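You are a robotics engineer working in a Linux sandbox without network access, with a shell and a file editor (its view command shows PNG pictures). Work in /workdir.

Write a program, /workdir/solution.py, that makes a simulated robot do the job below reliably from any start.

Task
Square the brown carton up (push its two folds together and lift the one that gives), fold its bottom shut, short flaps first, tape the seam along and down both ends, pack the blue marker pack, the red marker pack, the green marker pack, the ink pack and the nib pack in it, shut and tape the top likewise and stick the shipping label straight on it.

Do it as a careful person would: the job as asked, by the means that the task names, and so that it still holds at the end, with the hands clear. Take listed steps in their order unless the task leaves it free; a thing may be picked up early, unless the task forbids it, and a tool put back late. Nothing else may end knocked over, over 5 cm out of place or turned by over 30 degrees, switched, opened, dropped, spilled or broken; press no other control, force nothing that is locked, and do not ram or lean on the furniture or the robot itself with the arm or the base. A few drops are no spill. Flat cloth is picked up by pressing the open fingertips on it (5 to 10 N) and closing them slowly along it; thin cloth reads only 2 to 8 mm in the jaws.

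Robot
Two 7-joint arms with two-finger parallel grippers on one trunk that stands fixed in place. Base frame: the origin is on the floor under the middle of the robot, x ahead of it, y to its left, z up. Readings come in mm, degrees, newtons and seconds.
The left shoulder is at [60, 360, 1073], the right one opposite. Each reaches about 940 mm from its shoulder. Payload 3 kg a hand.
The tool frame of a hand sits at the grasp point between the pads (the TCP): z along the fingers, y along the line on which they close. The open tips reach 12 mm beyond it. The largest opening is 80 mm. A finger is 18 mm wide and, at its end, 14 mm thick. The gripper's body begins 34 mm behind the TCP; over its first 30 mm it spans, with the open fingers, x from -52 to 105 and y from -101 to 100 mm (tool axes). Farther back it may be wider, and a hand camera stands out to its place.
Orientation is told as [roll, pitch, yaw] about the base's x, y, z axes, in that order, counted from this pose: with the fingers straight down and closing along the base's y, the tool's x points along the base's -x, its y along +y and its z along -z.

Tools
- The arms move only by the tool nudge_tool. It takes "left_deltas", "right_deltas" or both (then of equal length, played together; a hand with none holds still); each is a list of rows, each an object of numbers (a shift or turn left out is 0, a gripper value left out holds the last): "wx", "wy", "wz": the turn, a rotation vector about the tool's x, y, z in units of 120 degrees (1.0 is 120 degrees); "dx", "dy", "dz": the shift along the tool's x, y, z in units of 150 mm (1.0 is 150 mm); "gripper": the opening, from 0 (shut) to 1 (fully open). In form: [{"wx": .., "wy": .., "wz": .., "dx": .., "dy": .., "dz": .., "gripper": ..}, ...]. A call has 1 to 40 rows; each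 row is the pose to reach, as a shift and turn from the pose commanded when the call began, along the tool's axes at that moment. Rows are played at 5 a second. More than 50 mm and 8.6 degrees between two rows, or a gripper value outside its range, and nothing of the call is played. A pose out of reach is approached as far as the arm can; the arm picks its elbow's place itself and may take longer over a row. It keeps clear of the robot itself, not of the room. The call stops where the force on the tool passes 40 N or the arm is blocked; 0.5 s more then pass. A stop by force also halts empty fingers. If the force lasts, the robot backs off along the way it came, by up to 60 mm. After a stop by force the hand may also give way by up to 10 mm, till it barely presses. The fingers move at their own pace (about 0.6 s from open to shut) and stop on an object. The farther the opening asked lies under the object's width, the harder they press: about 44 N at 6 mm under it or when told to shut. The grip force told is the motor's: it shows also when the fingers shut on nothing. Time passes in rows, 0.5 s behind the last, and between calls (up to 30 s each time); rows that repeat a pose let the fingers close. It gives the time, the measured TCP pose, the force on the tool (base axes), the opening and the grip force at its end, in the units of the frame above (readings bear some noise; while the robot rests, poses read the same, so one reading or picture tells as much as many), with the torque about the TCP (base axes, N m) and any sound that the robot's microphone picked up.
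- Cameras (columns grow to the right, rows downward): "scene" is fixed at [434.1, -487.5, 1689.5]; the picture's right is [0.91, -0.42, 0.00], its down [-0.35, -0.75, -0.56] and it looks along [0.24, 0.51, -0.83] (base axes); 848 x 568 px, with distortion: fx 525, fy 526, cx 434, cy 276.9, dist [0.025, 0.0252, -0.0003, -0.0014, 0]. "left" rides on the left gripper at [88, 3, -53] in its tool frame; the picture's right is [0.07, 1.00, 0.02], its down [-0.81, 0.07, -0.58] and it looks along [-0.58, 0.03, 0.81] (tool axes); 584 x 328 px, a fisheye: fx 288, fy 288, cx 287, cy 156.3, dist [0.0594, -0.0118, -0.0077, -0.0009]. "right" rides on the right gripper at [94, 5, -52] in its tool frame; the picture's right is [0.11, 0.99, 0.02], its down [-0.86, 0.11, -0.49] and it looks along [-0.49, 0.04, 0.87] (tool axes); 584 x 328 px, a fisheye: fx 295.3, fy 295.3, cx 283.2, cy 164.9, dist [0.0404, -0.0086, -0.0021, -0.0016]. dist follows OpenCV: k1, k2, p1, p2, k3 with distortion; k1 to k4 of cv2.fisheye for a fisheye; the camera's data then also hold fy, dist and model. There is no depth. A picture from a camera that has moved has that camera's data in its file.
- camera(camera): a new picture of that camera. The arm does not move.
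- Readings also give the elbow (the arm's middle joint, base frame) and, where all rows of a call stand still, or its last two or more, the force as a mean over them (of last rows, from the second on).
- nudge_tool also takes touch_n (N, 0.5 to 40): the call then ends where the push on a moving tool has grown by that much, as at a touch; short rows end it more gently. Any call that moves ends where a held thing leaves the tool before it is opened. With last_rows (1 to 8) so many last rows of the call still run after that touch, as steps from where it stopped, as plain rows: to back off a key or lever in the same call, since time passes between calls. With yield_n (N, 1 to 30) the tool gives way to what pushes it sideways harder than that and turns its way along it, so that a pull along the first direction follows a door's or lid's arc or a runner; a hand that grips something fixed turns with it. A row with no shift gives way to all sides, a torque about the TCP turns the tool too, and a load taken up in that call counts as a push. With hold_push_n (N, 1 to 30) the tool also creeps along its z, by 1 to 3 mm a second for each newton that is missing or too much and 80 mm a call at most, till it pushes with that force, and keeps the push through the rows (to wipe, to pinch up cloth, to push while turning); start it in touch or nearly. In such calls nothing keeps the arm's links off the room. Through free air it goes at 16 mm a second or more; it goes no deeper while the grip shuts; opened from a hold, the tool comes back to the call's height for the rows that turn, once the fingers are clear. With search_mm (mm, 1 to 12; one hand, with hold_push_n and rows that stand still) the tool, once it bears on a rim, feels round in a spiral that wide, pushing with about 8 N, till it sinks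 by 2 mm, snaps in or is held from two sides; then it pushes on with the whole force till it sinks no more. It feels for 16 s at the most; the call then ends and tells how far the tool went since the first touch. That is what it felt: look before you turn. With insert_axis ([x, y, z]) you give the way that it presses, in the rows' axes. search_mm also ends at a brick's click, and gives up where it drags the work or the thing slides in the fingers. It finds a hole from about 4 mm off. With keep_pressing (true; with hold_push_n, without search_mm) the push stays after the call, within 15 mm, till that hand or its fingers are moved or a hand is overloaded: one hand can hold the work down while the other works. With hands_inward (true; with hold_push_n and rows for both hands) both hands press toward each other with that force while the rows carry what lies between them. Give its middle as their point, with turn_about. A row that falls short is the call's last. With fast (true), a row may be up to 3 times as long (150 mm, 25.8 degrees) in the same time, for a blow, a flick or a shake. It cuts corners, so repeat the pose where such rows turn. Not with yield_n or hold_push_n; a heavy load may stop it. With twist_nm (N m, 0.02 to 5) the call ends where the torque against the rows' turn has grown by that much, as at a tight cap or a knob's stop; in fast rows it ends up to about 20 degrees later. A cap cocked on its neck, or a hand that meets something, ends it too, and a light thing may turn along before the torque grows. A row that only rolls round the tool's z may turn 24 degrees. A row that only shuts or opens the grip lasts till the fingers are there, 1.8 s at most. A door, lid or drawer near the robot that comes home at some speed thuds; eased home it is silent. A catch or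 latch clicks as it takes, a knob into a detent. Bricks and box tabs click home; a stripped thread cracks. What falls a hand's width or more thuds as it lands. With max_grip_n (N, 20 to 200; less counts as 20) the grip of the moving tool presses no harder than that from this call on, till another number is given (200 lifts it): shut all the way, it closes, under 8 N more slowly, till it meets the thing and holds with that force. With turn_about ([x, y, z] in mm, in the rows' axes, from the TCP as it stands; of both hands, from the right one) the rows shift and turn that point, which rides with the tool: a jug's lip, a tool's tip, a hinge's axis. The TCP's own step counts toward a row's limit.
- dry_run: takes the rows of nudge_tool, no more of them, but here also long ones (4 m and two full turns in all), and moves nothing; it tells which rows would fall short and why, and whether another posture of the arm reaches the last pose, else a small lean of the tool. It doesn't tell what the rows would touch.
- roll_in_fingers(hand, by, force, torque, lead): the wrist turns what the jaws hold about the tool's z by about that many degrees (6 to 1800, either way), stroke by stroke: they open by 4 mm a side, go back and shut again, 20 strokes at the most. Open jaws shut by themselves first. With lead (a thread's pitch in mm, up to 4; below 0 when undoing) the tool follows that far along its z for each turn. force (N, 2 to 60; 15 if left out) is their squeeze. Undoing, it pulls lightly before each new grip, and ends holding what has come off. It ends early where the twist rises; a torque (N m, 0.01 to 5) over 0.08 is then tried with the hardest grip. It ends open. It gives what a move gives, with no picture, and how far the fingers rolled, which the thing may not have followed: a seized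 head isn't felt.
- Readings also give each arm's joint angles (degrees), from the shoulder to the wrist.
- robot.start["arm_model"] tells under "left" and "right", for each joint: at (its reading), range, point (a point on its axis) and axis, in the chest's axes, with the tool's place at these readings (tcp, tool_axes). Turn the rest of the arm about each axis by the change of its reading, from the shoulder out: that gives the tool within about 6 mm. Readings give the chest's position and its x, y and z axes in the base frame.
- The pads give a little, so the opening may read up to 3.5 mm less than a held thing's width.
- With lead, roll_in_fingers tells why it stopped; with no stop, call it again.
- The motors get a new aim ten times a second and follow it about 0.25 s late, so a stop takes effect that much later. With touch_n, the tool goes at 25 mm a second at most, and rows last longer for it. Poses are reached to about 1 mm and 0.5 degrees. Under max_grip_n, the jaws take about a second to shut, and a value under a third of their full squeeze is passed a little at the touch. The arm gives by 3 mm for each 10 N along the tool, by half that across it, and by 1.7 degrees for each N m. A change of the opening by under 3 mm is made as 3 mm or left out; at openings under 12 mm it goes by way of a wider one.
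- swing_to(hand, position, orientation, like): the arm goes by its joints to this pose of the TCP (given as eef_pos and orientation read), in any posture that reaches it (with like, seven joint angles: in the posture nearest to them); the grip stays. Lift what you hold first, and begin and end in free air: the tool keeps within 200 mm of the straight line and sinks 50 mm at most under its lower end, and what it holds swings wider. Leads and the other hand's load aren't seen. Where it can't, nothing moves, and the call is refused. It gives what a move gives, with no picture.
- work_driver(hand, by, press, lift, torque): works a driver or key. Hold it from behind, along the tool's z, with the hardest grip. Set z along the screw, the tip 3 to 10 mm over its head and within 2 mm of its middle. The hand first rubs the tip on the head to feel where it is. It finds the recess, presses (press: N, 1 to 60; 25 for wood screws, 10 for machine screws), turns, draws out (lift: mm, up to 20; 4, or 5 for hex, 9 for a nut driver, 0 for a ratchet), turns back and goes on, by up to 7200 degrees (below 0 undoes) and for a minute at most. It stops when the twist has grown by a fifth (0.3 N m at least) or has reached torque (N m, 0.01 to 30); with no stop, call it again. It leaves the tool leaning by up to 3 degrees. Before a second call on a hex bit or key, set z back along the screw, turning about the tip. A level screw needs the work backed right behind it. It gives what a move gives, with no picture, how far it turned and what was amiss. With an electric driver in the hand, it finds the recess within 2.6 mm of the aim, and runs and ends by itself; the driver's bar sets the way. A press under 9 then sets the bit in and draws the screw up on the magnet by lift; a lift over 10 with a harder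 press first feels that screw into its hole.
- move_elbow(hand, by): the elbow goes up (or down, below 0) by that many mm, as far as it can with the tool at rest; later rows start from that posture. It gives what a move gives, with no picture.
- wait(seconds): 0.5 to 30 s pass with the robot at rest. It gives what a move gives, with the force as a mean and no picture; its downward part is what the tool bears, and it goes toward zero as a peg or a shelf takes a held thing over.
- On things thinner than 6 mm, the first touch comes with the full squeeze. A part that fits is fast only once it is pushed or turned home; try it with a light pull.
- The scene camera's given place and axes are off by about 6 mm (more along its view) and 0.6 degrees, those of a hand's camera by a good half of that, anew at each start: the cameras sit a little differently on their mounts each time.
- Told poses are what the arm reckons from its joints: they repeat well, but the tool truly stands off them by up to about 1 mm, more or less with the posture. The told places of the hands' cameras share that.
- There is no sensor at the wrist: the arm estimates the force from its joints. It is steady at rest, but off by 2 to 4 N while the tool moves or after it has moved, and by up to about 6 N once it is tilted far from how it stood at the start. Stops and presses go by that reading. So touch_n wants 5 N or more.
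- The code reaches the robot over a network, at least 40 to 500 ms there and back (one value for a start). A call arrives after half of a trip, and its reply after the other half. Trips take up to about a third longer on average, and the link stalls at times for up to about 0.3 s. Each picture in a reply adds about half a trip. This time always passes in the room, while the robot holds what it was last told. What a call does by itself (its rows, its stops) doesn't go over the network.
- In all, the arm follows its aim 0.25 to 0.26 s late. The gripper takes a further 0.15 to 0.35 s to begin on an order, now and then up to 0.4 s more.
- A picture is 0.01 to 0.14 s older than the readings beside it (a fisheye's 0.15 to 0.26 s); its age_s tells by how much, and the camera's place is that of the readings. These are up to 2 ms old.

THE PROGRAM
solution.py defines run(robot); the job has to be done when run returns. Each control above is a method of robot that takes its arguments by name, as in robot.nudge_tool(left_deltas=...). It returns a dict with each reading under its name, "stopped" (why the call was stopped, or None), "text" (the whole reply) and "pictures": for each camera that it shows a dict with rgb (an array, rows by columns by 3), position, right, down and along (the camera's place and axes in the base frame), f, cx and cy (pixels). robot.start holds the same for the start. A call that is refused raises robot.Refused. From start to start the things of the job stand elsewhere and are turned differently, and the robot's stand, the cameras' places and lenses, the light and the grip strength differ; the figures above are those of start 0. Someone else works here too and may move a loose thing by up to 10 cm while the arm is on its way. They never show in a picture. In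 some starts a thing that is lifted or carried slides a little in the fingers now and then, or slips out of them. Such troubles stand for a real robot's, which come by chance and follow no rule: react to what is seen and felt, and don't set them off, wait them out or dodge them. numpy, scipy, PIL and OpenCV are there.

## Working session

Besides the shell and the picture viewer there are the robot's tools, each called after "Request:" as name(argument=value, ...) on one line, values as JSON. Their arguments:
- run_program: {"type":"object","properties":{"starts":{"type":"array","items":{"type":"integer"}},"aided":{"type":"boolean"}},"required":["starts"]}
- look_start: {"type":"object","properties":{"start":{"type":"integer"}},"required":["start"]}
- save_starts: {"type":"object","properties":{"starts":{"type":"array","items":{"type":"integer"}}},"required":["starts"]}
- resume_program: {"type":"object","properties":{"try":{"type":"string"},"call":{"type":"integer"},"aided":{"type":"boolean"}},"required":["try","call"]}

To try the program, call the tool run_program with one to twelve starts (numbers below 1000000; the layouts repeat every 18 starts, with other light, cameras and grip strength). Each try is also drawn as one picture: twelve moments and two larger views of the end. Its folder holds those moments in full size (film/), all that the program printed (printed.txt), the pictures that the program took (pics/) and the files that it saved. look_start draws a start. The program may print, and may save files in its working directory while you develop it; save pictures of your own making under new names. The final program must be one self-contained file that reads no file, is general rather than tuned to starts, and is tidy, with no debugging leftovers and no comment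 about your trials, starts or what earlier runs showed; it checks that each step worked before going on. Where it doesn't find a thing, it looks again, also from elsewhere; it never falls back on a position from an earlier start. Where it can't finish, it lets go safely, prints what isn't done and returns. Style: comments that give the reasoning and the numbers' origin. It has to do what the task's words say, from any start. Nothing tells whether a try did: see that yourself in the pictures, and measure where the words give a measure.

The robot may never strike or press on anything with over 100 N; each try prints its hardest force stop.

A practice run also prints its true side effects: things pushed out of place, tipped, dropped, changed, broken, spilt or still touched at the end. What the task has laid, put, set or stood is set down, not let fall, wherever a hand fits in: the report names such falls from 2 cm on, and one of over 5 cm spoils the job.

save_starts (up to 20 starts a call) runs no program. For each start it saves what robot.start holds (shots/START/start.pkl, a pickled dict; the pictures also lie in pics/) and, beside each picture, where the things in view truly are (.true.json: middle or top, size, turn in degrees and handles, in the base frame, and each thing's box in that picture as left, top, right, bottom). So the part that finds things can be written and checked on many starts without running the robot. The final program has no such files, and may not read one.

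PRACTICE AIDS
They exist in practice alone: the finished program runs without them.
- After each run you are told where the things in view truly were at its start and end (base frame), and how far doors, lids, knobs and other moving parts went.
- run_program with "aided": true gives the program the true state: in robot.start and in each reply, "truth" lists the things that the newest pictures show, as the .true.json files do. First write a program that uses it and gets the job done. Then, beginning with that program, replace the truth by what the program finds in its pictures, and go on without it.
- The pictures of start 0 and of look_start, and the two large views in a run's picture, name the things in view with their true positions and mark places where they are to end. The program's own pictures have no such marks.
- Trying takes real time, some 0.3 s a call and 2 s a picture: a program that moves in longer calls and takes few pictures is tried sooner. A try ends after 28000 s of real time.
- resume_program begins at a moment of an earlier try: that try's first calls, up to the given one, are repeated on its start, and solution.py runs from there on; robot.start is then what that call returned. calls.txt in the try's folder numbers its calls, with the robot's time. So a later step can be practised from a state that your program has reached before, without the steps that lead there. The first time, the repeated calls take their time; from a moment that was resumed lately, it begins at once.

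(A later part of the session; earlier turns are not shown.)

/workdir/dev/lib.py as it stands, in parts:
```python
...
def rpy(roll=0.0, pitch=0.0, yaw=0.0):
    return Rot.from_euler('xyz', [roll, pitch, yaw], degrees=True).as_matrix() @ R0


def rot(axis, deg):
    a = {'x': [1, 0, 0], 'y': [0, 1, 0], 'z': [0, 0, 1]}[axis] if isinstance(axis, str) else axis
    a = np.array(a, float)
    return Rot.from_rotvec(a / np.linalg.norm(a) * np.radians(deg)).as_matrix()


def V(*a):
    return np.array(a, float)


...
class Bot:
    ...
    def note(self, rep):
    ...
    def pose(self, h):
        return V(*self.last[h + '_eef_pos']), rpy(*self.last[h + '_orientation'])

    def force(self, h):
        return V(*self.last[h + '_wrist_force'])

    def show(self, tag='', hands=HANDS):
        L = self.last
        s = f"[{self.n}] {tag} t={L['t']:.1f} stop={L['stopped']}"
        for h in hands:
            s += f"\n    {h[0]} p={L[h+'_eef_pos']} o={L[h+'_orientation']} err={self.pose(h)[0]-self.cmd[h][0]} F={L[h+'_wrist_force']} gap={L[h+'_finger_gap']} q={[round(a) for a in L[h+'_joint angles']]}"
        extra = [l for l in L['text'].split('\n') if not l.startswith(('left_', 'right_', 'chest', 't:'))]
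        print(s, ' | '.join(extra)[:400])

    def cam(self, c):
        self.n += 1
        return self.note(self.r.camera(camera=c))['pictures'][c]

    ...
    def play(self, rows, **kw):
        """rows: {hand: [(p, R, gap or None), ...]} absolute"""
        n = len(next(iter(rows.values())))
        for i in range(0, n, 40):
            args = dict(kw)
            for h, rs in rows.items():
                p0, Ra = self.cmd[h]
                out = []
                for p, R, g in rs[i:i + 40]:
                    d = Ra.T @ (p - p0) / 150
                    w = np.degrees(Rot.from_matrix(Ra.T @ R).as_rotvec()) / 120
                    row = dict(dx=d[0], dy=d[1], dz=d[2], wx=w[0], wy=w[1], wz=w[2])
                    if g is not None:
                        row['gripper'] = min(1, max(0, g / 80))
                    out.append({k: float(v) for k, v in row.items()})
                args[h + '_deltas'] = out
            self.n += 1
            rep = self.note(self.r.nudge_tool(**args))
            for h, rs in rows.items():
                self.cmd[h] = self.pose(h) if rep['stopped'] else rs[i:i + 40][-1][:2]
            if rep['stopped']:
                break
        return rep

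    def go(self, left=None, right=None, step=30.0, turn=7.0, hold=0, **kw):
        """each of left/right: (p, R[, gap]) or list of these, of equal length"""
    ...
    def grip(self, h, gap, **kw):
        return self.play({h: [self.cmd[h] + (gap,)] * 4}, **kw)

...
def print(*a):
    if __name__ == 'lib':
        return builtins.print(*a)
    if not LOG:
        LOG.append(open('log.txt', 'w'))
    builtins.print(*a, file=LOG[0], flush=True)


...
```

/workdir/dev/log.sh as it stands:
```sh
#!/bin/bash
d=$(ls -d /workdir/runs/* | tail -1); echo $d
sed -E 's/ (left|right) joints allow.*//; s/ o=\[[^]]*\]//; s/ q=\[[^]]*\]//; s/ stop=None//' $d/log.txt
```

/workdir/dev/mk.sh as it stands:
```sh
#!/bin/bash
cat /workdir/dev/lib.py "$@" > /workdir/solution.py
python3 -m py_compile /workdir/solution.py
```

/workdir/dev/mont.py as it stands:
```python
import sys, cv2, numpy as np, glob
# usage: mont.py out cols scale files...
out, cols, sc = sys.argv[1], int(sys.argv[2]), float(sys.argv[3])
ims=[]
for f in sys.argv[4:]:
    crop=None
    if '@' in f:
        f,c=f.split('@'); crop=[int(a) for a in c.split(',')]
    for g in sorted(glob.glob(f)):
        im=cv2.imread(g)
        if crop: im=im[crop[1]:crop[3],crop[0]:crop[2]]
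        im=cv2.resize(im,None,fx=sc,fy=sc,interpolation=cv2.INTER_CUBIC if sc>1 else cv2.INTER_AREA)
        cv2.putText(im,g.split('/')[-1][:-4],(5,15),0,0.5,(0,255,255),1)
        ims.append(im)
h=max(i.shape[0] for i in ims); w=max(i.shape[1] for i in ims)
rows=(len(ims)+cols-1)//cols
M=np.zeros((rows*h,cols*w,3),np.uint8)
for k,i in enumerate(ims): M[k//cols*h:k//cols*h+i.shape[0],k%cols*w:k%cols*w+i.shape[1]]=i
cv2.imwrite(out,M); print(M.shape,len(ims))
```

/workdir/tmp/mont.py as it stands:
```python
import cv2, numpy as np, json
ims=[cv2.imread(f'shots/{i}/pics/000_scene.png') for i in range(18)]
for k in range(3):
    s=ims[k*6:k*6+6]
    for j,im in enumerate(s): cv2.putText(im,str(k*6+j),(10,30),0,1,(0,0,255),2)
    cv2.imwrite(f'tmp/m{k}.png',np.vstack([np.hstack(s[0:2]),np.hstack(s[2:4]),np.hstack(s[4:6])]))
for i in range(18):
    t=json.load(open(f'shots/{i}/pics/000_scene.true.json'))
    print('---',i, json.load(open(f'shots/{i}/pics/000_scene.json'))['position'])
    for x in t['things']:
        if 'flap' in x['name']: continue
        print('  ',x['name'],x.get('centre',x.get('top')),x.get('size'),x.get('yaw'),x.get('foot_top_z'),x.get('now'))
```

View /workdir/tmp/a.png

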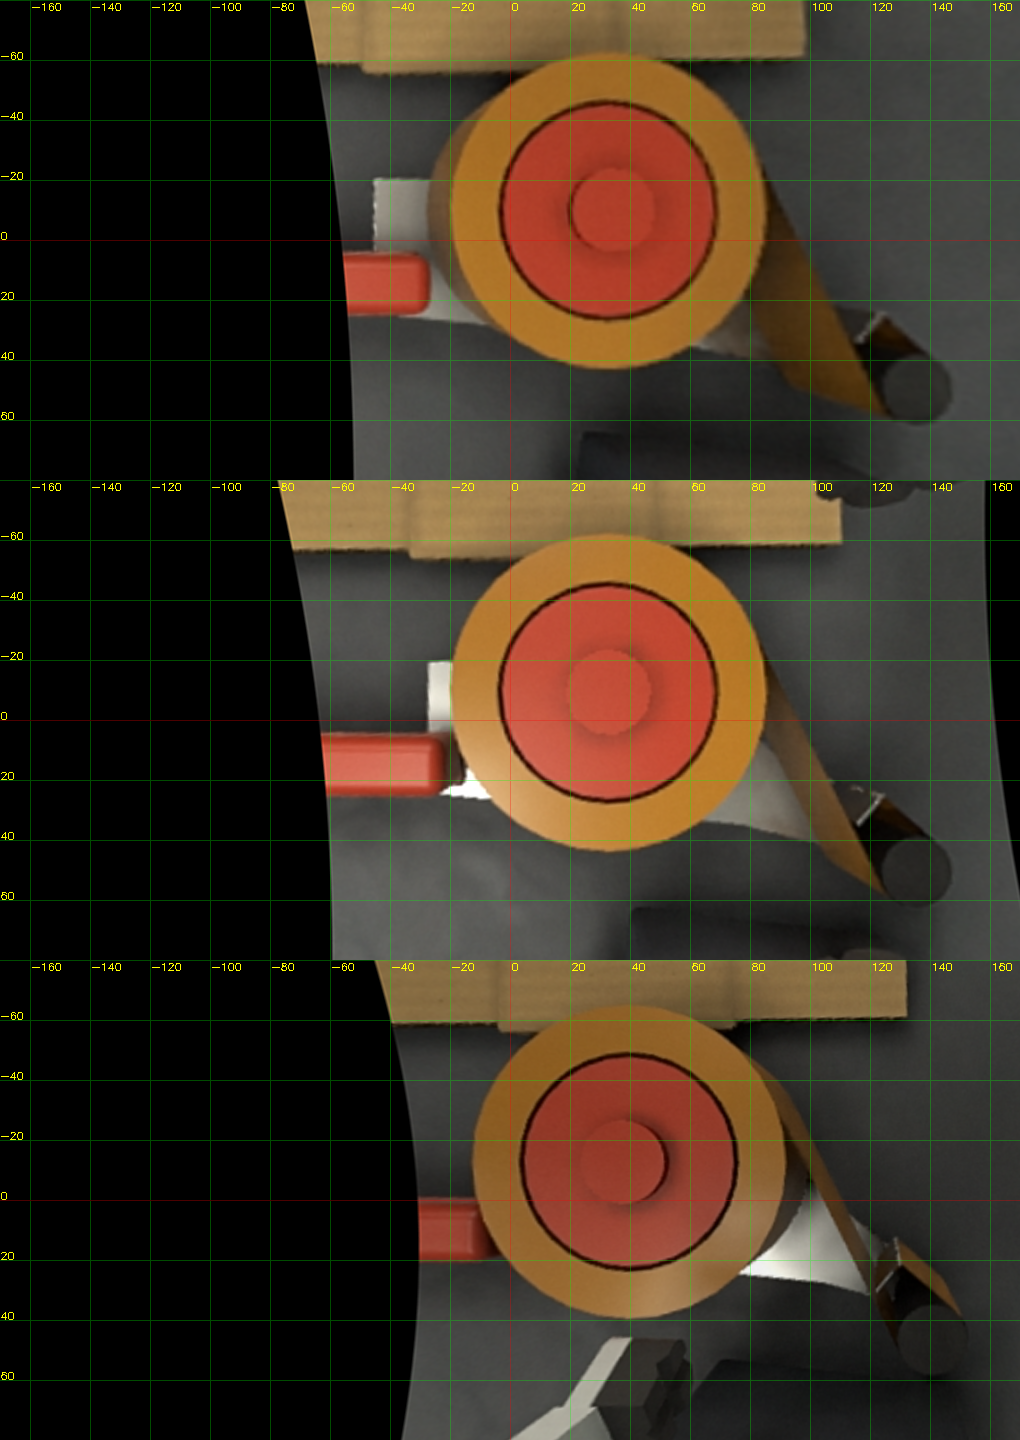

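```bash
cd /workdir
cat > dev/exp3.py <<'E'
def gun(b,tag):
    g=b.truth['red tape gun']
    extra=[l for l in b.last['text'].split('\n') if not l.startswith(('left', 'right', 'chest', 't:'))]
    print(b.n,tag,b.pose('right')[0],'F',b.force('right'),'T',b.last['right_torque'],'gap',b.last['right_finger_gap'],'|',g['centre'],g['tilt'],g['foot_top_z'][0],g['handles'][0],extra,[x for x in b.fresh if 'tape' in x['name'] and 'gun' not in x['name']])
def run(robot):
    b = Bot(robot)
    b.go(left=(V(450,450,1050),rpy()),right=(V(580,-336.5,900),rpy(0,0,1)))
    b.go(right=(V(580,-336.5,771),rpy(0,0,1),60),step=15)
    b.grip('right',0)
    b.go(right=[(V(855-275*np.cos(a)-31*np.sin(a),-336,740+275*np.sin(a)+31*np.cos(a)),None) for a in np.radians(np.arange(5,70,5))],step=15); gun(b,'arc')
    b.go(right=(V(700,-336,1120),None),hold=3); gun(b,'up')
    b.go(right=(None,rpy(0,-28,0)),hold=5,turn=3); gun(b,'pitched')
    b.go(right=(None,rpy(0,0,0)),hold=5,turn=3); gun(b,'back')
    b.cam('right'); b.cam('scene')
E
dev/mk.sh dev/exp3.py
```

```text
(no output)
```

Request:
resume_program(try="012_start4", call=27, aided=true)

```text
start 4: the program ran to its end; ended at 104 s after 9 calls; force stops 0; side effects: none; picture: runs/013_start4/film.png
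truly, at the start (base frame, mm): brown carton middle [697.0, 52.0, 742.0], turned -89.0 degrees; marker pack middle [607.0, 320.0, 751.0], turned -87.0 degrees; brown carton inside top [652.0, 51.0, 818.0], turned -89.0 degrees; marker pack middle [704.0, 295.0, 751.0], turned -83.0 degrees; marker pack middle [810.0, 298.0, 751.0], turned -82.0 degrees; ink pack middle [891.0, 334.0, 760.0], turned -71.0 degrees; nib pack middle [883.0, 190.0, 760.0], turned -96.0 degrees; shipping label middle [764.0, -461.0, 815.0], turned -95.0 degrees; red tape gun middle [710.0, -317.0, 769.0], turned 1.0 degrees; brown carton back bottom flap middle [611.0, -100.0, 751.0], turned to 0.0 degrees (shut 90.0, open 0.0); brown carton back wall middle [700.0, -98.0, 751.0], turned to 178.0 degrees (shut 90.0, open 0.0); brown carton back top flap middle [789.0, -96.0, 751.0], turned to 0.0 degrees (shut 90.0, open 0.0); brown carton left bottom flap middle [611.0, 85.0, 748.0], turned to 0.0 degrees (shut 90.0, open 0.0); brown carton front bottom flap middle [608.0, 50.0, 742.0], turned to 0.0 degrees (shut 90.0, open 0.0); brown carton left wall middle [696.0, 87.0, 748.0], turned to 2.0 degrees (shut 90.0, open 0.0); label feeder middle [789.0, -463.0, 777.0], turned -95.0 degrees
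truly, at the end (base frame, mm): brown carton middle [696.0, 18.0, 742.0], turned -97.0 degrees; marker pack middle [607.0, 320.0, 751.0], turned -87.0 degrees; marker pack middle [704.0, 298.0, 751.0], turned -84.0 degrees; marker pack middle [810.0, 298.0, 751.0], turned -82.0 degrees; ink pack middle [891.0, 334.0, 760.0], turned -71.0 degrees; nib pack middle [883.0, 190.0, 760.0], turned -96.0 degrees; shipping label middle [764.0, -461.0, 815.0], turned -95.0 degrees; red tape gun middle [717.0, -219.0, 767.0], turned -23.0 degrees; label feeder middle [789.0, -463.0, 777.0], turned -95.0 degrees; brown carton right top flap middle [765.0, -120.0, 816.0], turned to -0.0 degrees (shut 90.0, open 0.0); brown carton right wall middle [681.0, -111.0, 816.0], turned to 76.0 degrees (shut 90.0, open 0.0); brown carton back wall middle [692.0, -17.0, 891.0], turned to 104.0 degrees (shut 90.0, open 0.0); brown carton back top flap middle [780.0, -28.0, 891.0], turned to 0.0 degrees (shut 90.0, open 0.0); brown carton right bottom flap middle [597.0, -100.0, 816.0], turned to 1.5 degrees (shut 90.0, open 0.0); brown carton back bottom flap middle [603.0, -7.0, 891.0], turned to 0.1 degrees (shut 90.0, open 0.0); brown carton left bottom flap middle [622.0, 121.0, 817.0], turned to 0.1 degrees (shut 90.0, open 0.0)
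truly, parts that move: brown carton back bottom flap turns from 90 (shut) to 0 (open) degrees: 0 at the start, 0 to 0.1 on the way, 0.1 at the end; brown carton back wall turns from 90 (shut) to 0 (open) degrees: 178 at the start, 46.7 to 178 on the way, 104 at the end; brown carton back top flap turns from 90 (shut) to 0 (open) degrees: 0 at the start, 0 to 0 on the way, 0 at the end; brown carton left bottom flap turns from 90 (shut) to 0 (open) degrees: 0 at the start, 0 to 0.1 on the way, 0.1 at the end; brown carton front bottom flap turns from 90 (shut) to 0 (open) degrees: 0 at the start, 0 to 0 on the way, 0 at the end; brown carton left wall turns from 90 (shut) to 0 (open) degrees: 2 at the start, 2 to 133.3 on the way, 77.1 at the end; brown carton right wall turns from 90 (shut) to 0 (open) degrees: 97 at the start, 76 to 133.3 on the way, 76 at the end; brown carton right bottom flap turns from 90 (shut) to 0 (open) degrees: -0 at the start, -0 to 1.5 on the way, 1.5 at the end
```

```bash
cd /workdir; dev/log.sh; d=$(ls -d runs/*|tail -1); python3 dev/mont.py tmp/a.png 2 1.3 "$d/pics/*right.png" "$d/pics/*scene.png@200,0,784,328"
```

```text
/workdir/runs/013_start4
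4 arc [ 709.2 -335.7 1001.8] F [-2.5  1.2 -3.3] T [-0.34, -0.04, 0.01] gap 22.1 | [785.0, -317.0, 894.0] 53 754.0 [729.0, -335.0, 969.0] [] []
5 up [ 698.8 -336.3 1119.6] F [-0.2  0.5 -2.5] T [-0.15, 0.33, 0.06] gap 22.1 | [762.0, -318.0, 1003.0] 60 856.0 [715.0, -336.0, 1084.0] [] []
6 pitched [ 698.8 -336.6 1120.9] F [-0.8  1.   1.6] T [-0.02, 0.03, -0.01] gap 0.0 | [719.0, -221.0, 769.0] 177 735.0 [640.0, -168.0, 766.0] ['heard: thud', 'stopped in row 5 (right hand): the held thing left the tool; the commanded pose is now the measured one'] []
7 back [ 698.9 -336.7 1120.9] F [-0.1  0.4  1.6] T [-0.04, 0.11, -0.01] gap 0.0 | [717.0, -219.0, 767.0] 176 728.0 [638.0, -166.0, 761.0] [] []
(426, 1518, 3) 2
```

View /workdir/tmp/a.png

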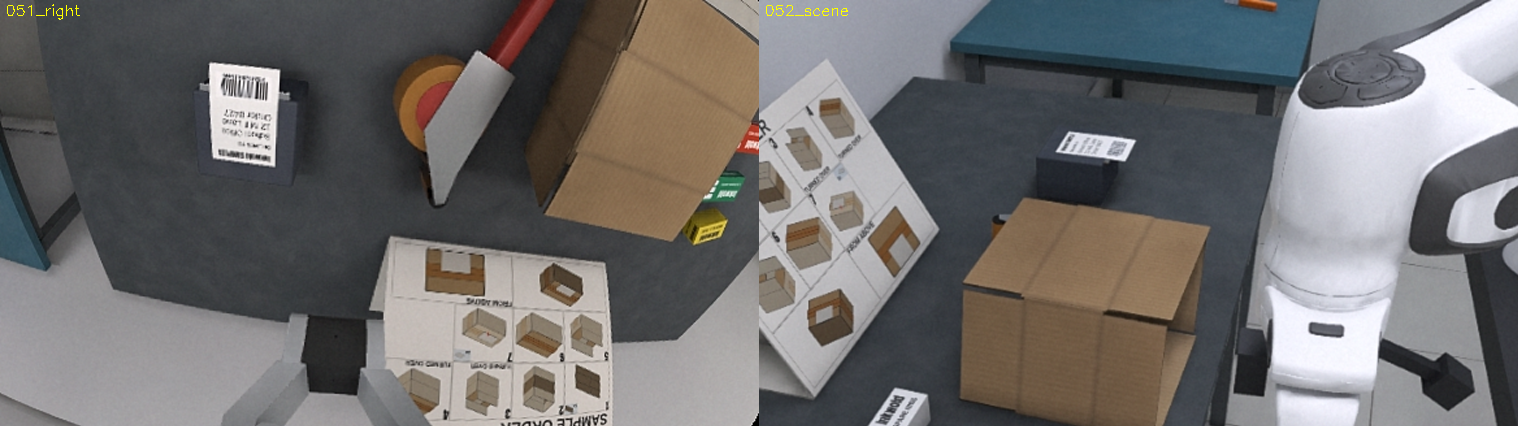

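```bash
cd /workdir
cat > dev/exp4.py <<'E'
def gun(b,tag):
    g=b.truth['red tape gun']
    extra=[l for l in b.last['text'].split('\n') if not l.startswith(('left', 'right', 'chest', 't:'))]
    print(b.n,tag,'e',b.pose('right')[0]-b.cmd['right'][0],'F',b.force('right'),'T',b.last['right_torque'],'gap',b.last['right_finger_gap'],'|',g['tilt'],g['foot_top_z'][0],extra or '',[x for x in b.fresh if 'tape' in x['name'] and 'gun' not in x['name']] or '')
GRIP=V(-43,-17,31); ROLLER=V(141.5,-50.5,29); TG=rpy(0,-12,0)
UP=np.column_stack([(0,0,-1),(1,0,0),(0,-1,0)]).astype(float)
def gp(p,G,pt=ROLLER):
    return (np.array(p,float)+G@(GRIP-pt), G@TG)
E
cat > dev/exp3.py <<'E'
def run(robot):
    b = Bot(robot)
    g=b.truth['red tape gun']; G=rot('z',g['yaw']); O=V(*g['centre'][:2],740)
    p,R=gp(O,G,V(0,0,0))
    b.go(left=(V(697,130,850),rpy(0,0,-90),80),right=(p+V(0,0,100),R,60))
    b.go(left=(V(697,130,756),None),right=(p,R),step=12)
    b.grip('right',0); gun(b,'grip')
    nose=V(145,-50,0); N=O+G@nose
    b.go(right=[gp(N,G@rot('y',a),nose) for a in range(5,50,5)],hold=3); gun(b,'tilt')
    b.go(right=gp(N+V(-60,0,150),G@rot('y',55),nose),hold=3); gun(b,'lift'); b.show('',['right'])
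    b.go(right=gp(V(780,-120,900),UP),hold=3); gun(b,'erect'); b.show('')
    print(b.truth['red tape gun'])
    b.go(right=gp(V(780,-120,772),UP),hold=3); gun(b,'near')
    for z in (766,764,762,760):
        b.go(right=gp(V(780,-120,z),UP),hold=3,step=2); gun(b,f'z{z}')
    for x in (770,740,700,640):
        b.go(right=gp(V(x,-120,760),UP),hold=3,step=6); gun(b,f'x{x}')
    b.cam('left')
    for a in (15,30,40,45,50):
        b.go(right=gp(V(640,-120,763),rot('y',a)@UP),hold=3,turn=3); gun(b,f'a{a}')
        if a in(40,50): b.cam('left')
    b.show('',['right'])
    for x in (630,610):
        b.go(right=gp(V(x,-120,763),rot('y',50)@UP),hold=3,step=5); gun(b,f'x{x}')
    b.go(right=gp(V(600,-120,800),rot('y',30)@UP),hold=3,step=5); gun(b,'off')
    b.cam('left')
E
dev/mk.sh dev/exp4.py dev/exp3.py
```

```text
(no output)
```

Request:
run_program(starts=[4], aided=true)

```text
start 4: the program ran to its end; ended at 41 s after 27 calls; force stops 0; side effects: order carton left is still touched; order carton left bottom is still touched; order carton left top is still touched; order gun is still touched; picture: runs/014_start4/film.png
truly, at the start (base frame, mm): brown carton middle [697.0, 52.0, 742.0], turned -89.0 degrees; marker pack middle [607.0, 320.0, 751.0], turned -87.0 degrees; brown carton inside top [652.0, 51.0, 818.0], turned -89.0 degrees; marker pack middle [704.0, 295.0, 751.0], turned -83.0 degrees; marker pack middle [810.0, 298.0, 751.0], turned -82.0 degrees; ink pack middle [891.0, 334.0, 760.0], turned -71.0 degrees; nib pack middle [883.0, 190.0, 760.0], turned -96.0 degrees; shipping label middle [764.0, -461.0, 815.0], turned -95.0 degrees; red tape gun middle [710.0, -317.0, 769.0], turned 1.0 degrees; brown carton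 back bottom flap middle [611.0, -100.0, 751.0], turned to 0.0 degrees (shut 90.0, open 0.0); brown carton back wall middle [700.0, -98.0, 751.0], turned to 178.0 degrees (shut 90.0, open 0.0); brown carton back top flap middle [789.0, -96.0, 751.0], turned to 0.0 degrees (shut 90.0, open 0.0); brown carton left bottom flap middle [611.0, 85.0, 748.0], turned to 0.0 degrees (shut 90.0, open 0.0); brown carton front bottom flap middle [608.0, 50.0, 742.0], turned to 0.0 degrees (shut 90.0, open 0.0); brown carton left wall middle [696.0, 87.0, 748.0], turned to 2.0 degrees (shut 90.0, open 0.0); label feeder middle [789.0, -463.0, 777.0], turned -95.0 degrees
truly, at the end (base frame, mm): brown carton middle [698.0, 51.0, 742.0], turned -89.0 degrees; marker pack middle [607.0, 320.0, 751.0], turned -87.0 degrees; brown carton inside top [654.0, 50.0, 818.0], turned -89.0 degrees; marker pack middle [704.0, 295.0, 751.0], turned -83.0 degrees; marker pack middle [810.0, 298.0, 751.0], turned -82.0 degrees; ink pack middle [891.0, 334.0, 760.0], turned -71.0 degrees; nib pack middle [883.0, 190.0, 760.0], turned -96.0 degrees; shipping label middle [748.0, -505.0, 815.0], turned -78.0 degrees; brown carton left wall middle [698.0, 86.0, 748.0], turned to 2.0 degrees (shut 90.0, open 0.0); red tape gun middle [730.0, -426.0, 901.0], turned 34.0 degrees; brown carton left top flap middle [783.0, 87.0, 748.0], turned to 0.0 degrees (shut 90.0, open 0.0); brown carton left bottom flap middle [613.0, 85.0, 748.0], turned to 0.0 degrees (shut 90.0, open 0.0); brown carton front top flap middle [787.0, 52.0, 742.0], turned to 0.0 degrees (shut 90.0, open 0.0); brown carton front bottom flap middle [610.0, 50.0, 742.0], turned to 0.0 degrees (shut 90.0, open 0.0); label feeder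 middle [773.0, -499.0, 777.0], turned -78.0 degrees; brown carton back wall middle [701.0, -99.0, 751.0], turned to 178.0 degrees (shut 90.0, open 0.0)
truly, parts that move: brown carton back bottom flap turns from 90 (shut) to 0 (open) degrees: 0 at the start, 0 to 0 on the way, 0 at the end; brown carton back wall turns from 90 (shut) to 0 (open) degrees: 178 at the start, 178 to 178 on the way, 178 at the end; brown carton back top flap turns from 90 (shut) to 0 (open) degrees: 0 at the start, 0 to 0 on the way, 0 at the end; brown carton left bottom flap turns from 90 (shut) to 0 (open) degrees: 0 at the start, 0 to 0 on the way, 0 at the end; brown carton front bottom flap turns from 90 (shut) to 0 (open) degrees: 0 at the start, 0 to 0 on the way, 0 at the end; brown carton left wall turns from 90 (shut) to 0 (open) degrees: 2 at the start, 2 to 2 on the way, 2 at the end; brown carton left top flap turns from 90 (shut) to 0 (open) degrees: 0 at the start, 0 to 0 on the way, 0 at the end; brown carton front top flap turns from 90 (shut) to 0 (open) degrees: 0 at the start, 0 to 0 on the way, 0 at the end
```

```bash
cd /workdir; d=$(ls -d runs/*|tail -1); sed -E 's/ (left|right) joints allow.*//' $d/log.txt;  python3 dev/mont.py tmp/a.png 2 1.2 "$d/pics/0[0-9][1-9]_left.png" "$d/film/11*.png@200,100,784,428"
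```

```text
3 grip e [-0.5  0.5  0.5] F [-2.   0.9  7. ] T [0.21, 0.42, 0.07] gap 22.1 | 0 740.0  
4 tilt e [-3.6  0.4 -1.7] F [-0.5  0.1 -1.3] T [-0.09, -0.03, 0.14] gap 22.1 | 43 736.0  
5 lift e [  18.2   -0.1 -132.5] F [-1.8 -0.2 -1.7] T [0.0, -0.24, 0.01] gap 22.1 | 45 769.0  
[5]  t=12.4 stop=None
    r p=[731.0, -333.0, 929.3] o=[-0.1, 34.1, 0.9] err=[  18.2   -0.1 -132.5] F=[-1.8, -0.2, -1.7] gap=22.1 q=[2, 71, 1, 24, 0, 120, 1] right hand out of reach, approached as far as the arm can: row 2 (row 2: the arm is stretched; short by 19.0 mm and 1.0 degrees) |
6 erect e [ -82.5 -211.  -155.2] F [-1.7 -0.2 -1.8] T [0.0, -0.22, 0.0] gap 22.1 | 45 769.0  
[6]  t=13.3 stop=None
    l p=[698.2, 129.7, 761.3] o=[0.1, -0.1, -90.1] err=[ 1.2 -0.3  5.3] F=[-2.3, 1.3, 11.1] gap=80.1 q=[10, 49, 11, 94, -14, 38, -62]
    r p=[731.0, -333.0, 929.3] o=[-0.1, 34.1, 0.9] err=[ -82.5 -211.  -155.2] F=[-1.7, -0.2, -1.8] gap=22.1 q=[2, 71, 1, 24, 0, 120, 1] right hand out of reach, approached as far as the arm can: row 1 (row 1: the arm is stretched; short by 17.0 mm and 7.0 degrees) |
{'name': 'red tape gun', 'centre': [759.0, -315.0, 898.0], 'size': [307.0, 125.0, 58.0], 'yaw': 1.0, 'tilt': 45, 'foot_top_z': [769.0, 1026.0], 'handles': [[693.0, -333.0, 963.0]]}
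7 near e [ -81.9 -210.7  -29.4] F [-2.4 -0.5 -1.4] T [-0.01, -0.23, 0.08] gap 22.1 | 45 767.0  
8 z766 e [ -82.1 -210.4  -25.8] F [-1.9 -0.1 -1.4] T [-0.15, -0.11, 0.11] gap 22.1 | 45 764.0  
9 z764 e [ -81.6 -210.7  -25.6] F [-1.4 -0.8 -2.3] T [0.02, -0.19, 0.1] gap 22.1 | 45 763.0  
10 z762 e [ -80.9 -210.6  -24.6] F [-1.4  1.4 -2.9] T [-0.25, -0.05, 0.2] gap 22.1 | 45 762.0  
11 z760 e [ -81.  -210.7  -22.7] F [-1.4  1.4 -2.7] T [-0.24, -0.05, 0.2] gap 22.1 | 45 761.0  
12 x770 e [ -70.6 -220.9  -22.8] F [-1.9  1.4 -3.1] T [-0.18, 0.01, 0.16] gap 22.1 | 45 761.0  
13 x740 e [ -39.2 -248.7  -23. ] F [-1.2  8.2 -1.5] T [0.05, -0.23, 0.85] gap 22.1 | 44 761.0  
14 x700 e [  -1.2 -285.3  -20.8] F [-2.9 13.4  1.4] T [0.71, 0.21, 0.92] gap 26.0 | 42 764.0  
15 x640 e [  58.8 -285.3  -20.8] F [-2.9 13.5  1.4] T [0.7, 0.21, 0.92] gap 26.0 | 42 764.0  
17 a15 e [  14.9 -268.5  -13.3] F [-1.8  5.9  2. ] T [0.38, -0.32, 0.49] gap 26.0 | 42 761.0  
18 a30 e [ -25.8 -260.9    8.5] F [-1.   5.2 -1.7] T [0.54, -0.26, 0.66] gap 25.7 | 42 757.0  
19 a40 e [ -49.6 -252.6   29.3] F [-2.   3.4 -2. ] T [0.76, -0.06, 0.53] gap 25.5 | 42 755.0  
21 a45 e [ -58.9 -244.9   39.6] F [-0.3  3.7 -0.2] T [0.72, -0.18, 0.47] gap 25.7 | 43 749.0  
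22 a50 e [ -67.3 -242.3   53.1] F [-2.   4.5 -0.5] T [0.66, -0.08, 0.65] gap 25.5 | 43 748.0  
[23]  t=32.9 stop=None
    r p=[735.6, -364.3, 909.0] o=[-10.6, 32.2, -14.0] err=[ -67.3 -242.3   53.1] F=[-2.0, 4.5, -0.5] gap=25.5 q=[2, 70, -5, 28, 1, 116, 10] right hand out of reach, approached as far as the arm can: row 1 (row 1: the arm is stretched; short by 5.0 mm and 2.0 degrees) |
24 x630 e [ -57.5 -244.4   52.1] F [-2.6  8.   1.8] T [0.82, -0.13, 0.91] gap 25.7 | 43 748.0  
25 x610 e [ -36.6 -249.    49.7] F [-2.6  8.7  1.2] T [0.73, -0.11, 0.97] gap 26.3 | 43 746.0  
26 off e [ -13.6 -339.3  -11.4] F [-1.6 11.5 -6.7] T [1.0, 0.24, 0.76] gap 27.8 | 48 759.0  
(788, 1402, 3) 4
```

View /workdir/tmp/a.png

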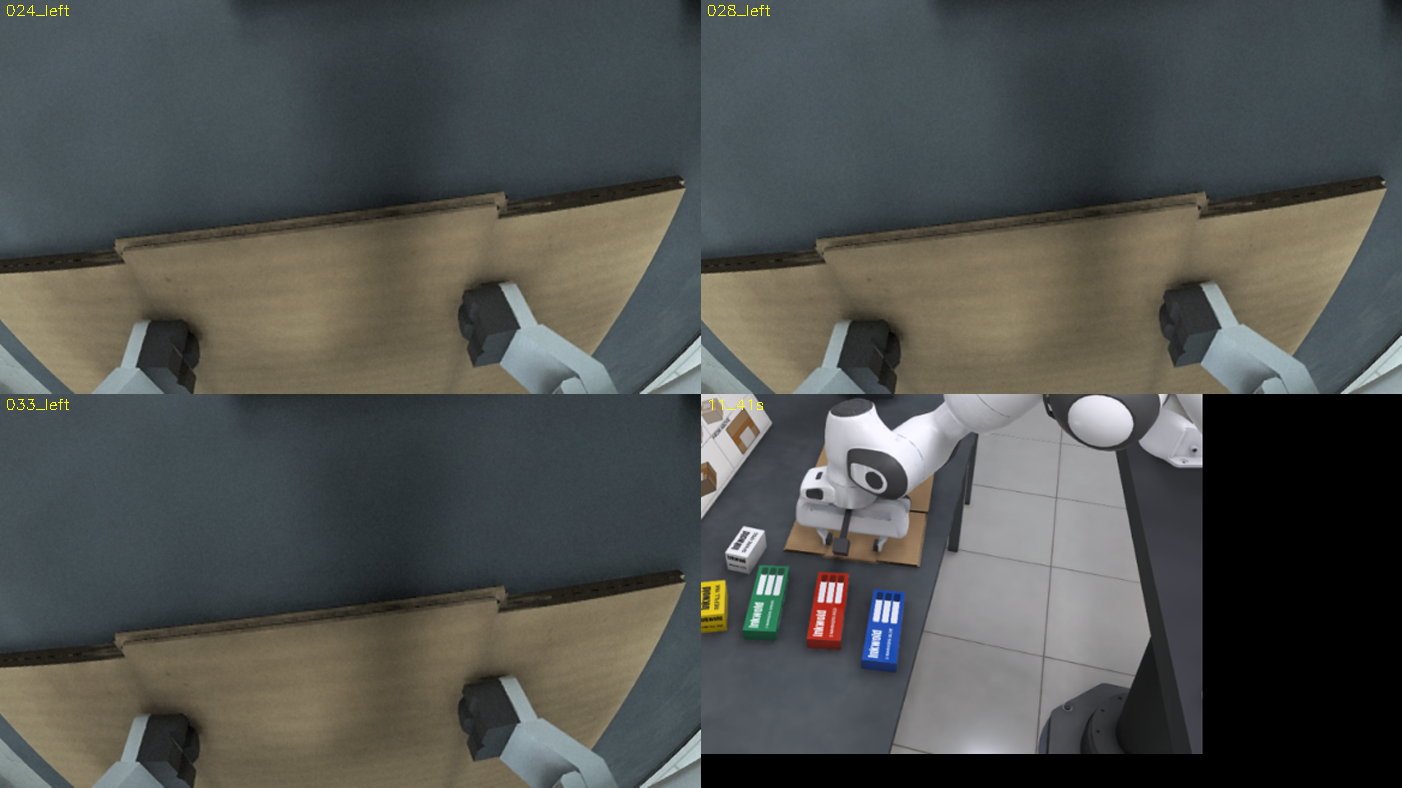

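```bash
cd /workdir
cat > dev/kin.py <<'E'
import numpy as np
from scipy.spatial.transform import Rotation as Rot
LO=np.array([-164,-99,-164,6,-164,-33,-209.]);HI=np.array([164,99,164,174,164,179,119.])
def rz(a): c,s=np.cos(a),np.sin(a); return np.array([[c,-s,0],[s,c,0],[0,0,1]])
def ry(a): c,s=np.cos(a),np.sin(a); return np.array([[c,0,s],[0,1,0],[-s,0,c]])
M=np.diag([1,-1,1.])
def chain(q):
    q=np.radians(q); P=[];A=[]
    p=np.array([60,-360,1073.]);R=np.eye(3)
    P.append(p);A.append(R[:,2]);R=R@rz(q[0])
    P.append(p);A.append(R[:,1]);R=R@ry(q[1])
    p=p+R@[0,0,316];P.append(p);A.append(R[:,2]);R=R@rz(q[2])
    p=p+R@[82.5,0,0];P.append(p);A.append(R[:,1]);R=R@ry(q[3])
    p=p+R@[-82.5,0,384];P.append(p);A.append(R[:,2]);R=R@rz(q[4])
    P.append(p);A.append(R[:,1]);R=R@ry(q[5])
    p=p+R@[-88,0,107];P.append(p);A.append(R[:,2]);R=R@rz(q[6])
    return p+R@[0,0,100],R,np.array(P),np.array(A)
def fk(h,q):
    p,R,P,A=chain(q)
    return (p,R,P) if h=='right' else (M@p,M@R@M,P@M)
QN=np.array([0,20,0,110,0,60,-45.])
def ik(h,p,R,q0,it=60):
    if h=='left': p,R=M@p,M@R@M
    q=np.array(q0,float)
    for i in range(it):
        pp,RR,P,A=chain(q)
        e=np.r_[(p-pp)/200,Rot.from_matrix(R@RR.T).as_rotvec()]
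        J=np.vstack([np.cross(A,pp-P).T/200,A.T])
        Ji=J.T@np.linalg.inv(J@J.T+1e-3*np.eye(6))
        u=(2*q-LO-HI)/(HI-LO)
        n=-(0.03*u+0.3*u**7)*(i<it-10)
        dq=Ji@e+(np.eye(7)-Ji@J)@n
        q=np.clip(q+np.clip(np.degrees(dq),-8,8),LO,HI)
    pp,RR,P,A=chain(q)
    return q,np.linalg.norm(p-pp),np.degrees(Rot.from_matrix(R@RR.T).magnitude())
def follow(h,poses,q=None,verbose=True):
    q=np.array([0,10,0,120,0,50,0.]) if q is None else q
    out=[]
    for p,R in poses:
        p0,R0,_=fk(h,q); rv=Rot.from_matrix(R0.T@R).as_rotvec()
        n=int(max(np.linalg.norm(p-p0)/40,np.degrees(np.linalg.norm(rv))/10))+1
        worst=0
        for k in range(1,n+1):
            q,e,a=ik(h,p0+(p-p0)*k/n,R0@Rot.from_rotvec(rv*k/n).as_matrix(),q,20); worst=max(worst,e,a)
        out.append((q,worst))
        if verbose: print(np.round(p),np.round(q).astype(int),'margin %.0f'%min((q-LO).min(),(HI-q).min(),q[3]-27),'ERR %.0f'%worst if worst>1 else '')
    return out
if __name__=='__main__':
    print(fk('right',[32.41,-13.69,9.45,131.68,2.53,61.87,40.42])[:2]); print(fk('left',[-30.1,-28.2,23.3,148.1,12.4,58.8,-15.9])[:2])
E
python3 dev/kin.py
python3 - <<'E'
import re
s=open('/workdir/dev/lib.py').read()
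s=s.replace("""            rep = self.note(self.r.nudge_tool(**args))
""","""            rep = self.note(self.r.nudge_tool(**args))
            if 'out of reach' in rep['text']:
                self.show('REACH')
                raise RuntimeError('out of reach')
""")
s=s.replace("""                self.cmd[h] = self.pose(h) if rep['stopped'] else rs[i:i + 40][-1][:2]
""","""                self.cmd[h] = self.pose(h) if rep['stopped'] else tuple(rs[i:i + 40][-1][:2])
""")
open('/workdir/dev/lib.py','w').write(s)
s=open('/workdir/dev/exp3.py').read()
s=s.replace("gp(N,G@rot('y',a),nose)","gp(N+V(-2.5*a,0,a/15),G@rot('y',a),nose)").replace("V(-60,0,150)","V(-160,0,100)").replace("V(780,-120,900)","V(720,-120,900)")
s=s.replace("b.cam('left')","b.cam('scene')")
open('/workdir/dev/exp3.py','w').write(s)
E
sed -i 's/TG=rpy(0,-12,0)/TG=rpy(0,-8,0)/' dev/exp4.py
cat >> dev/exp3.py <<'E'
    b.go(left=(V(697,130,900),None),right=gp(V(560,-300,900),UP))
    b.go(left=(V(720,-100,880),rpy(0,0,-60))); b.cam('left'); print([x for x in b.fresh if 'carton' not in x['name'] and 'pack' not in x['name']])
E
dev/mk.sh dev/exp4.py dev/exp3.py
```

```text
(array([ 408.39994222,  -41.82390469, 1083.79327765]), array([[-9.99999920e-01,  3.11874775e-04, -2.51474537e-04],
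       [ 3.11907193e-04,  9.99999943e-01, -1.28881231e-04],
       [ 2.51434328e-04, -1.28959657e-04, -9.99999960e-01]]))
(array([ 449.97833292,  399.32333913, 1049.79421854]), array([[-0.99999747,  0.00125739, -0.00186735],
       [ 0.00125173,  0.99999462,  0.00303302],
       [ 0.00187115,  0.00303067, -0.99999366]]))
```

Request:
run_program(starts=[4], aided=true)

```text
start 4: the program ran to its end; ended at 61 s after 30 calls; force stops 0; side effects: order gun is still touched; picture: runs/015_start4/film.png
truly, at the start (base frame, mm): brown carton middle [697.0, 52.0, 742.0], turned -89.0 degrees; marker pack middle [607.0, 320.0, 751.0], turned -87.0 degrees; brown carton inside top [652.0, 51.0, 818.0], turned -89.0 degrees; marker pack middle [704.0, 295.0, 751.0], turned -83.0 degrees; marker pack middle [810.0, 298.0, 751.0], turned -82.0 degrees; ink pack middle [891.0, 334.0, 760.0], turned -71.0 degrees; nib pack middle [883.0, 190.0, 760.0], turned -96.0 degrees; shipping label middle [764.0, -461.0, 815.0], turned -95.0 degrees; red tape gun middle [710.0, -317.0, 769.0], turned 1.0 degrees; brown carton back bottom flap middle [611.0, -100.0, 751.0], turned to 0.0 degrees (shut 90.0, open 0.0); brown carton back wall middle [700.0, -98.0, 751.0], turned to 178.0 degrees (shut 90.0, open 0.0); brown carton back top flap middle [789.0, -96.0, 751.0], turned to 0.0 degrees (shut 90.0, open 0.0); brown carton left bottom flap middle [611.0, 85.0, 748.0], turned to 0.0 degrees (shut 90.0, open 0.0); brown carton front bottom flap middle [608.0, 50.0, 742.0], turned to 0.0 degrees (shut 90.0, open 0.0); brown carton left wall middle [696.0, 87.0, 748.0], turned to 2.0 degrees (shut 90.0, open 0.0); label feeder middle [789.0, -463.0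, 777.0], turned -95.0 degrees
truly, at the end (base frame, mm): brown carton middle [698.0, 51.0, 742.0], turned -89.0 degrees; marker pack middle [607.0, 320.0, 751.0], turned -87.0 degrees; brown carton inside top [653.0, 51.0, 818.0], turned -89.0 degrees; marker pack middle [704.0, 295.0, 751.0], turned -83.0 degrees; marker pack middle [810.0, 298.0, 751.0], turned -82.0 degrees; ink pack middle [891.0, 334.0, 760.0], turned -71.0 degrees; nib pack middle [883.0, 190.0, 760.0], turned -96.0 degrees; shipping label middle [764.0, -461.0, 815.0], turned -95.0 degrees; red tape gun middle [611.0, -298.0, 1048.0], turned -99.0 degrees; brown carton back wall middle [700.0, -98.0, 751.0], turned to 178.0 degrees (shut 90.0, open 0.0); brown carton back top flap middle [789.0, -97.0, 751.0], turned to 0.4 degrees (shut 90.0, open 0.0); brown carton back bottom flap middle [611.0, -100.0, 751.0], turned to 0.5 degrees (shut 90.0, open 0.0); brown carton front top flap middle [787.0, 53.0, 742.0], turned to 0.1 degrees (shut 90.0, open 0.0); brown carton left wall middle [697.0, 87.0, 748.0], turned to 2.0 degrees (shut 90.0, open 0.0); brown carton front bottom flap middle [609.0, 50.0, 742.0], turned to 0.0 degrees (shut 90.0, open 0.0); brown carton left top flap middle [782.0, 88.0, 748.0], turned to 0.0 degrees (shut 90.0, open 0.0)
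truly, parts that move: brown carton back bottom flap turns from 90 (shut) to 0 (open) degrees: 0 at the start, 0 to 0.5 on the way, 0.5 at the end; brown carton back wall turns from 90 (shut) to 0 (open) degrees: 178 at the start, 178 to 178 on the way, 178 at the end; brown carton back top flap turns from 90 (shut) to 0 (open) degrees: 0 at the start, 0 to 0.5 on the way, 0.4 at the end; brown carton left bottom flap turns from 90 (shut) to 0 (open) degrees: 0 at the start, 0 to 0 on the way, 0 at the end; brown carton front bottom flap turns from 90 (shut) to 0 (open) degrees: 0 at the start, 0 to 0 on the way, 0 at the end; brown carton left wall turns from 90 (shut) to 0 (open) degrees: 2 at the start, 2 to 2 on the way, 2 at the end; brown carton left top flap turns from 90 (shut) to 0 (open) degrees: 0 at the start, 0 to 0 on the way, 0 at the end; brown carton front top flap turns from 90 (shut) to 0 (open) degrees: 0 at the start, 0 to 0.1 on the way, 0.1 at the end
```

```bash
cd /workdir; d=$(ls -d runs/*|tail -1); sed -E 's/ (left|right) joints allow.*//' $d/log.txt;  python3 dev/mont.py tmp/a.png 2 1.2 "$d/pics/0[1-9][0-9]_left.png" "$d/pics/0[1-9][0-9]_scene.png@200,50,784,378"
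```

```text
3 grip e [-0.5  0.6  0.1] F [-2.   1.4  3.6] T [-0.06, -0.11, 0.05] gap 22.1 | 0 740.0  
4 tilt e [-1.   0.8  0. ] F [-1.7  2.2 -2.2] T [-0.14, -0.08, 0.06] gap 22.1 | 44 738.0  
5 lift e [-0.6  0.6 -0.2] F [-1.6  2.2 -2.1] T [-0.18, -0.2, 0.28] gap 22.1 | 54 834.0  
[5]  t=12.6 stop=None
    r p=[612.2, -332.3, 1011.6] o=[0.0, 46.8, 1.0] err=[-0.6  0.6 -0.2] F=[-1.6, 2.2, -2.1] gap=22.1 q=[1, 37, 2, 74, 0, 116, 2]
6 erect e [-0.1  0.1  0.5] F [-2.7 -0.1 -6.9] T [0.47, -0.02, -0.15] gap 22.1 | 89 887.0  
[6]  t=16.6 stop=None
    l p=[698.1, 130.1, 761.3] o=[0.1, -0.2, -90.2] err=[1.1 0.1 5.3] F=[-1.6, 0.7, 11.2] gap=79.8 q=[10, 49, 11, 94, -14, 38, -62]
    r p=[753.4, -121.9, 1085.0] o=[1.0, 82.0, -89.0] err=[-0.1  0.1  0.5] F=[-2.7, -0.1, -6.9] gap=22.1 q=[-4, 35, 11, 87, 80, 79, 60]
{'name': 'red tape gun', 'centre': [771.0, -120.0, 1042.0], 'size': [307.0, 125.0, 58.0], 'yaw': -79.0, 'tilt': 89, 'foot_top_z': [887.0, 1196.0], 'handles': [[753.0, -118.0, 1135.0]]}
7 near e [-0.3  0.1  0.3] F [-1.2  1.6 -7.3] T [0.37, 0.06, -0.02] gap 22.1 | 89 759.0  
8 z766 e [-0.5  0.4  0.4] F [-1.5  2.2 -6.9] T [0.36, -0.06, 0.02] gap 22.1 | 89 753.0  
9 z764 e [-0.9  0.5  1. ] F [-0.6  2.6 -4.5] T [0.28, -0.05, 0.13] gap 22.1 | 89 752.0  
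10 z762 e [-0.1  0.4  3.1] F [-0.8  1.   0. ] T [0.48, 0.02, 0.09] gap 22.1 | 89 752.0  
11 z760 e [0.2 0.2 5. ] F [-0.8  0.9  3.1] T [0.47, 0.14, 0.09] gap 22.1 | 89 752.0  
12 x770 e [0.  1.2 4.9] F [0.5 2.5 3.4] T [0.53, 0.25, 0.04] gap 22.1 | 89 752.0  
13 x740 e [0.9 0.3 5.2] F [0.9 1.9 4.3] T [0.7, 0.18, 0.02] gap 22.1 | 90 752.0  
14 x700 e [0.6 1.  5.1] F [1.9 1.6 6.1] T [0.47, 0.2, 0.12] gap 22.1 | 90 752.0  
15 x640 e [0.5 0.8 5.1] F [0.7 0.9 3.2] T [0.79, 0.18, -0.06] gap 22.1 | 90 752.0  
17 a15 e [-0.6 -0.1  1.4] F [-1.9 -1.5  1.9] T [0.06, 0.38, -0.08] gap 22.1 | 89 723.0  
18 a30 e [-0.8 -0.1  1.2] F [-1.4  0.4 -1. ] T [0.1, 0.46, -0.12] gap 21.8 | 89 697.0  
19 a40 e [-0.3  0.7  1.8] F [-1.8  1.6 -0.4] T [0.37, 0.17, -0.17] gap 21.8 | 89 683.0  
21 a45 e [ 1.5 -0.2 11.5] F [-1.9 -1.2 17.5] T [0.45, 0.46, -0.12] gap 21.8 | 90 686.0  
22 a50 e [ 4.4 -0.8 21. ] F [ 2.7 -1.5 31.5] T [0.54, 0.77, -0.12] gap 22.1 | 90 691.0  
[23]  t=45.0 stop=None
    r p=[807.3, -122.8, 876.9] o=[-84.3, 39.7, -170.0] err=[ 4.4 -0.8 21. ] F=[2.7, -1.5, 31.5] gap=22.1 q=[-2, 76, 9, 46, 76, 88, 109]
24 x630 e [ 6.6 -1.7 22.7] F [11.8 -1.3 32.2] T [0.78, -0.3, 0.03] gap 21.8 | 91 688.0  
25 x610 e [ 3.5  0.  17.1] F [ 5.9  0.2 29.1] T [0.44, 0.36, 0.1] gap 21.8 | 90 690.0  
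26 off e [-0.1  0.1  0.1] F [-0.9  0.5 -7.8] T [0.51, -0.04, -0.13] gap 22.1 | 90 739.0  
[{'name': 'shipping label', 'centre': [764.0, -461.0, 815.0], 'size': [76.0, 114.0, 0.0], 'yaw': -95.0, 'tilt': 0, 'foot_top_z': [814.0, 816.0]}, {'name': 'red tape gun', 'centre': [611.0, -299.0, 1048.0], 'size': [307.0, 125.0, 58.0], 'yaw': -102.0, 'tilt': 90, 'foot_top_z': [894.0, 1202.0], 'handles': [[594.0, -298.0, 1142.0]]}]
(1182, 1402, 3) 5
```

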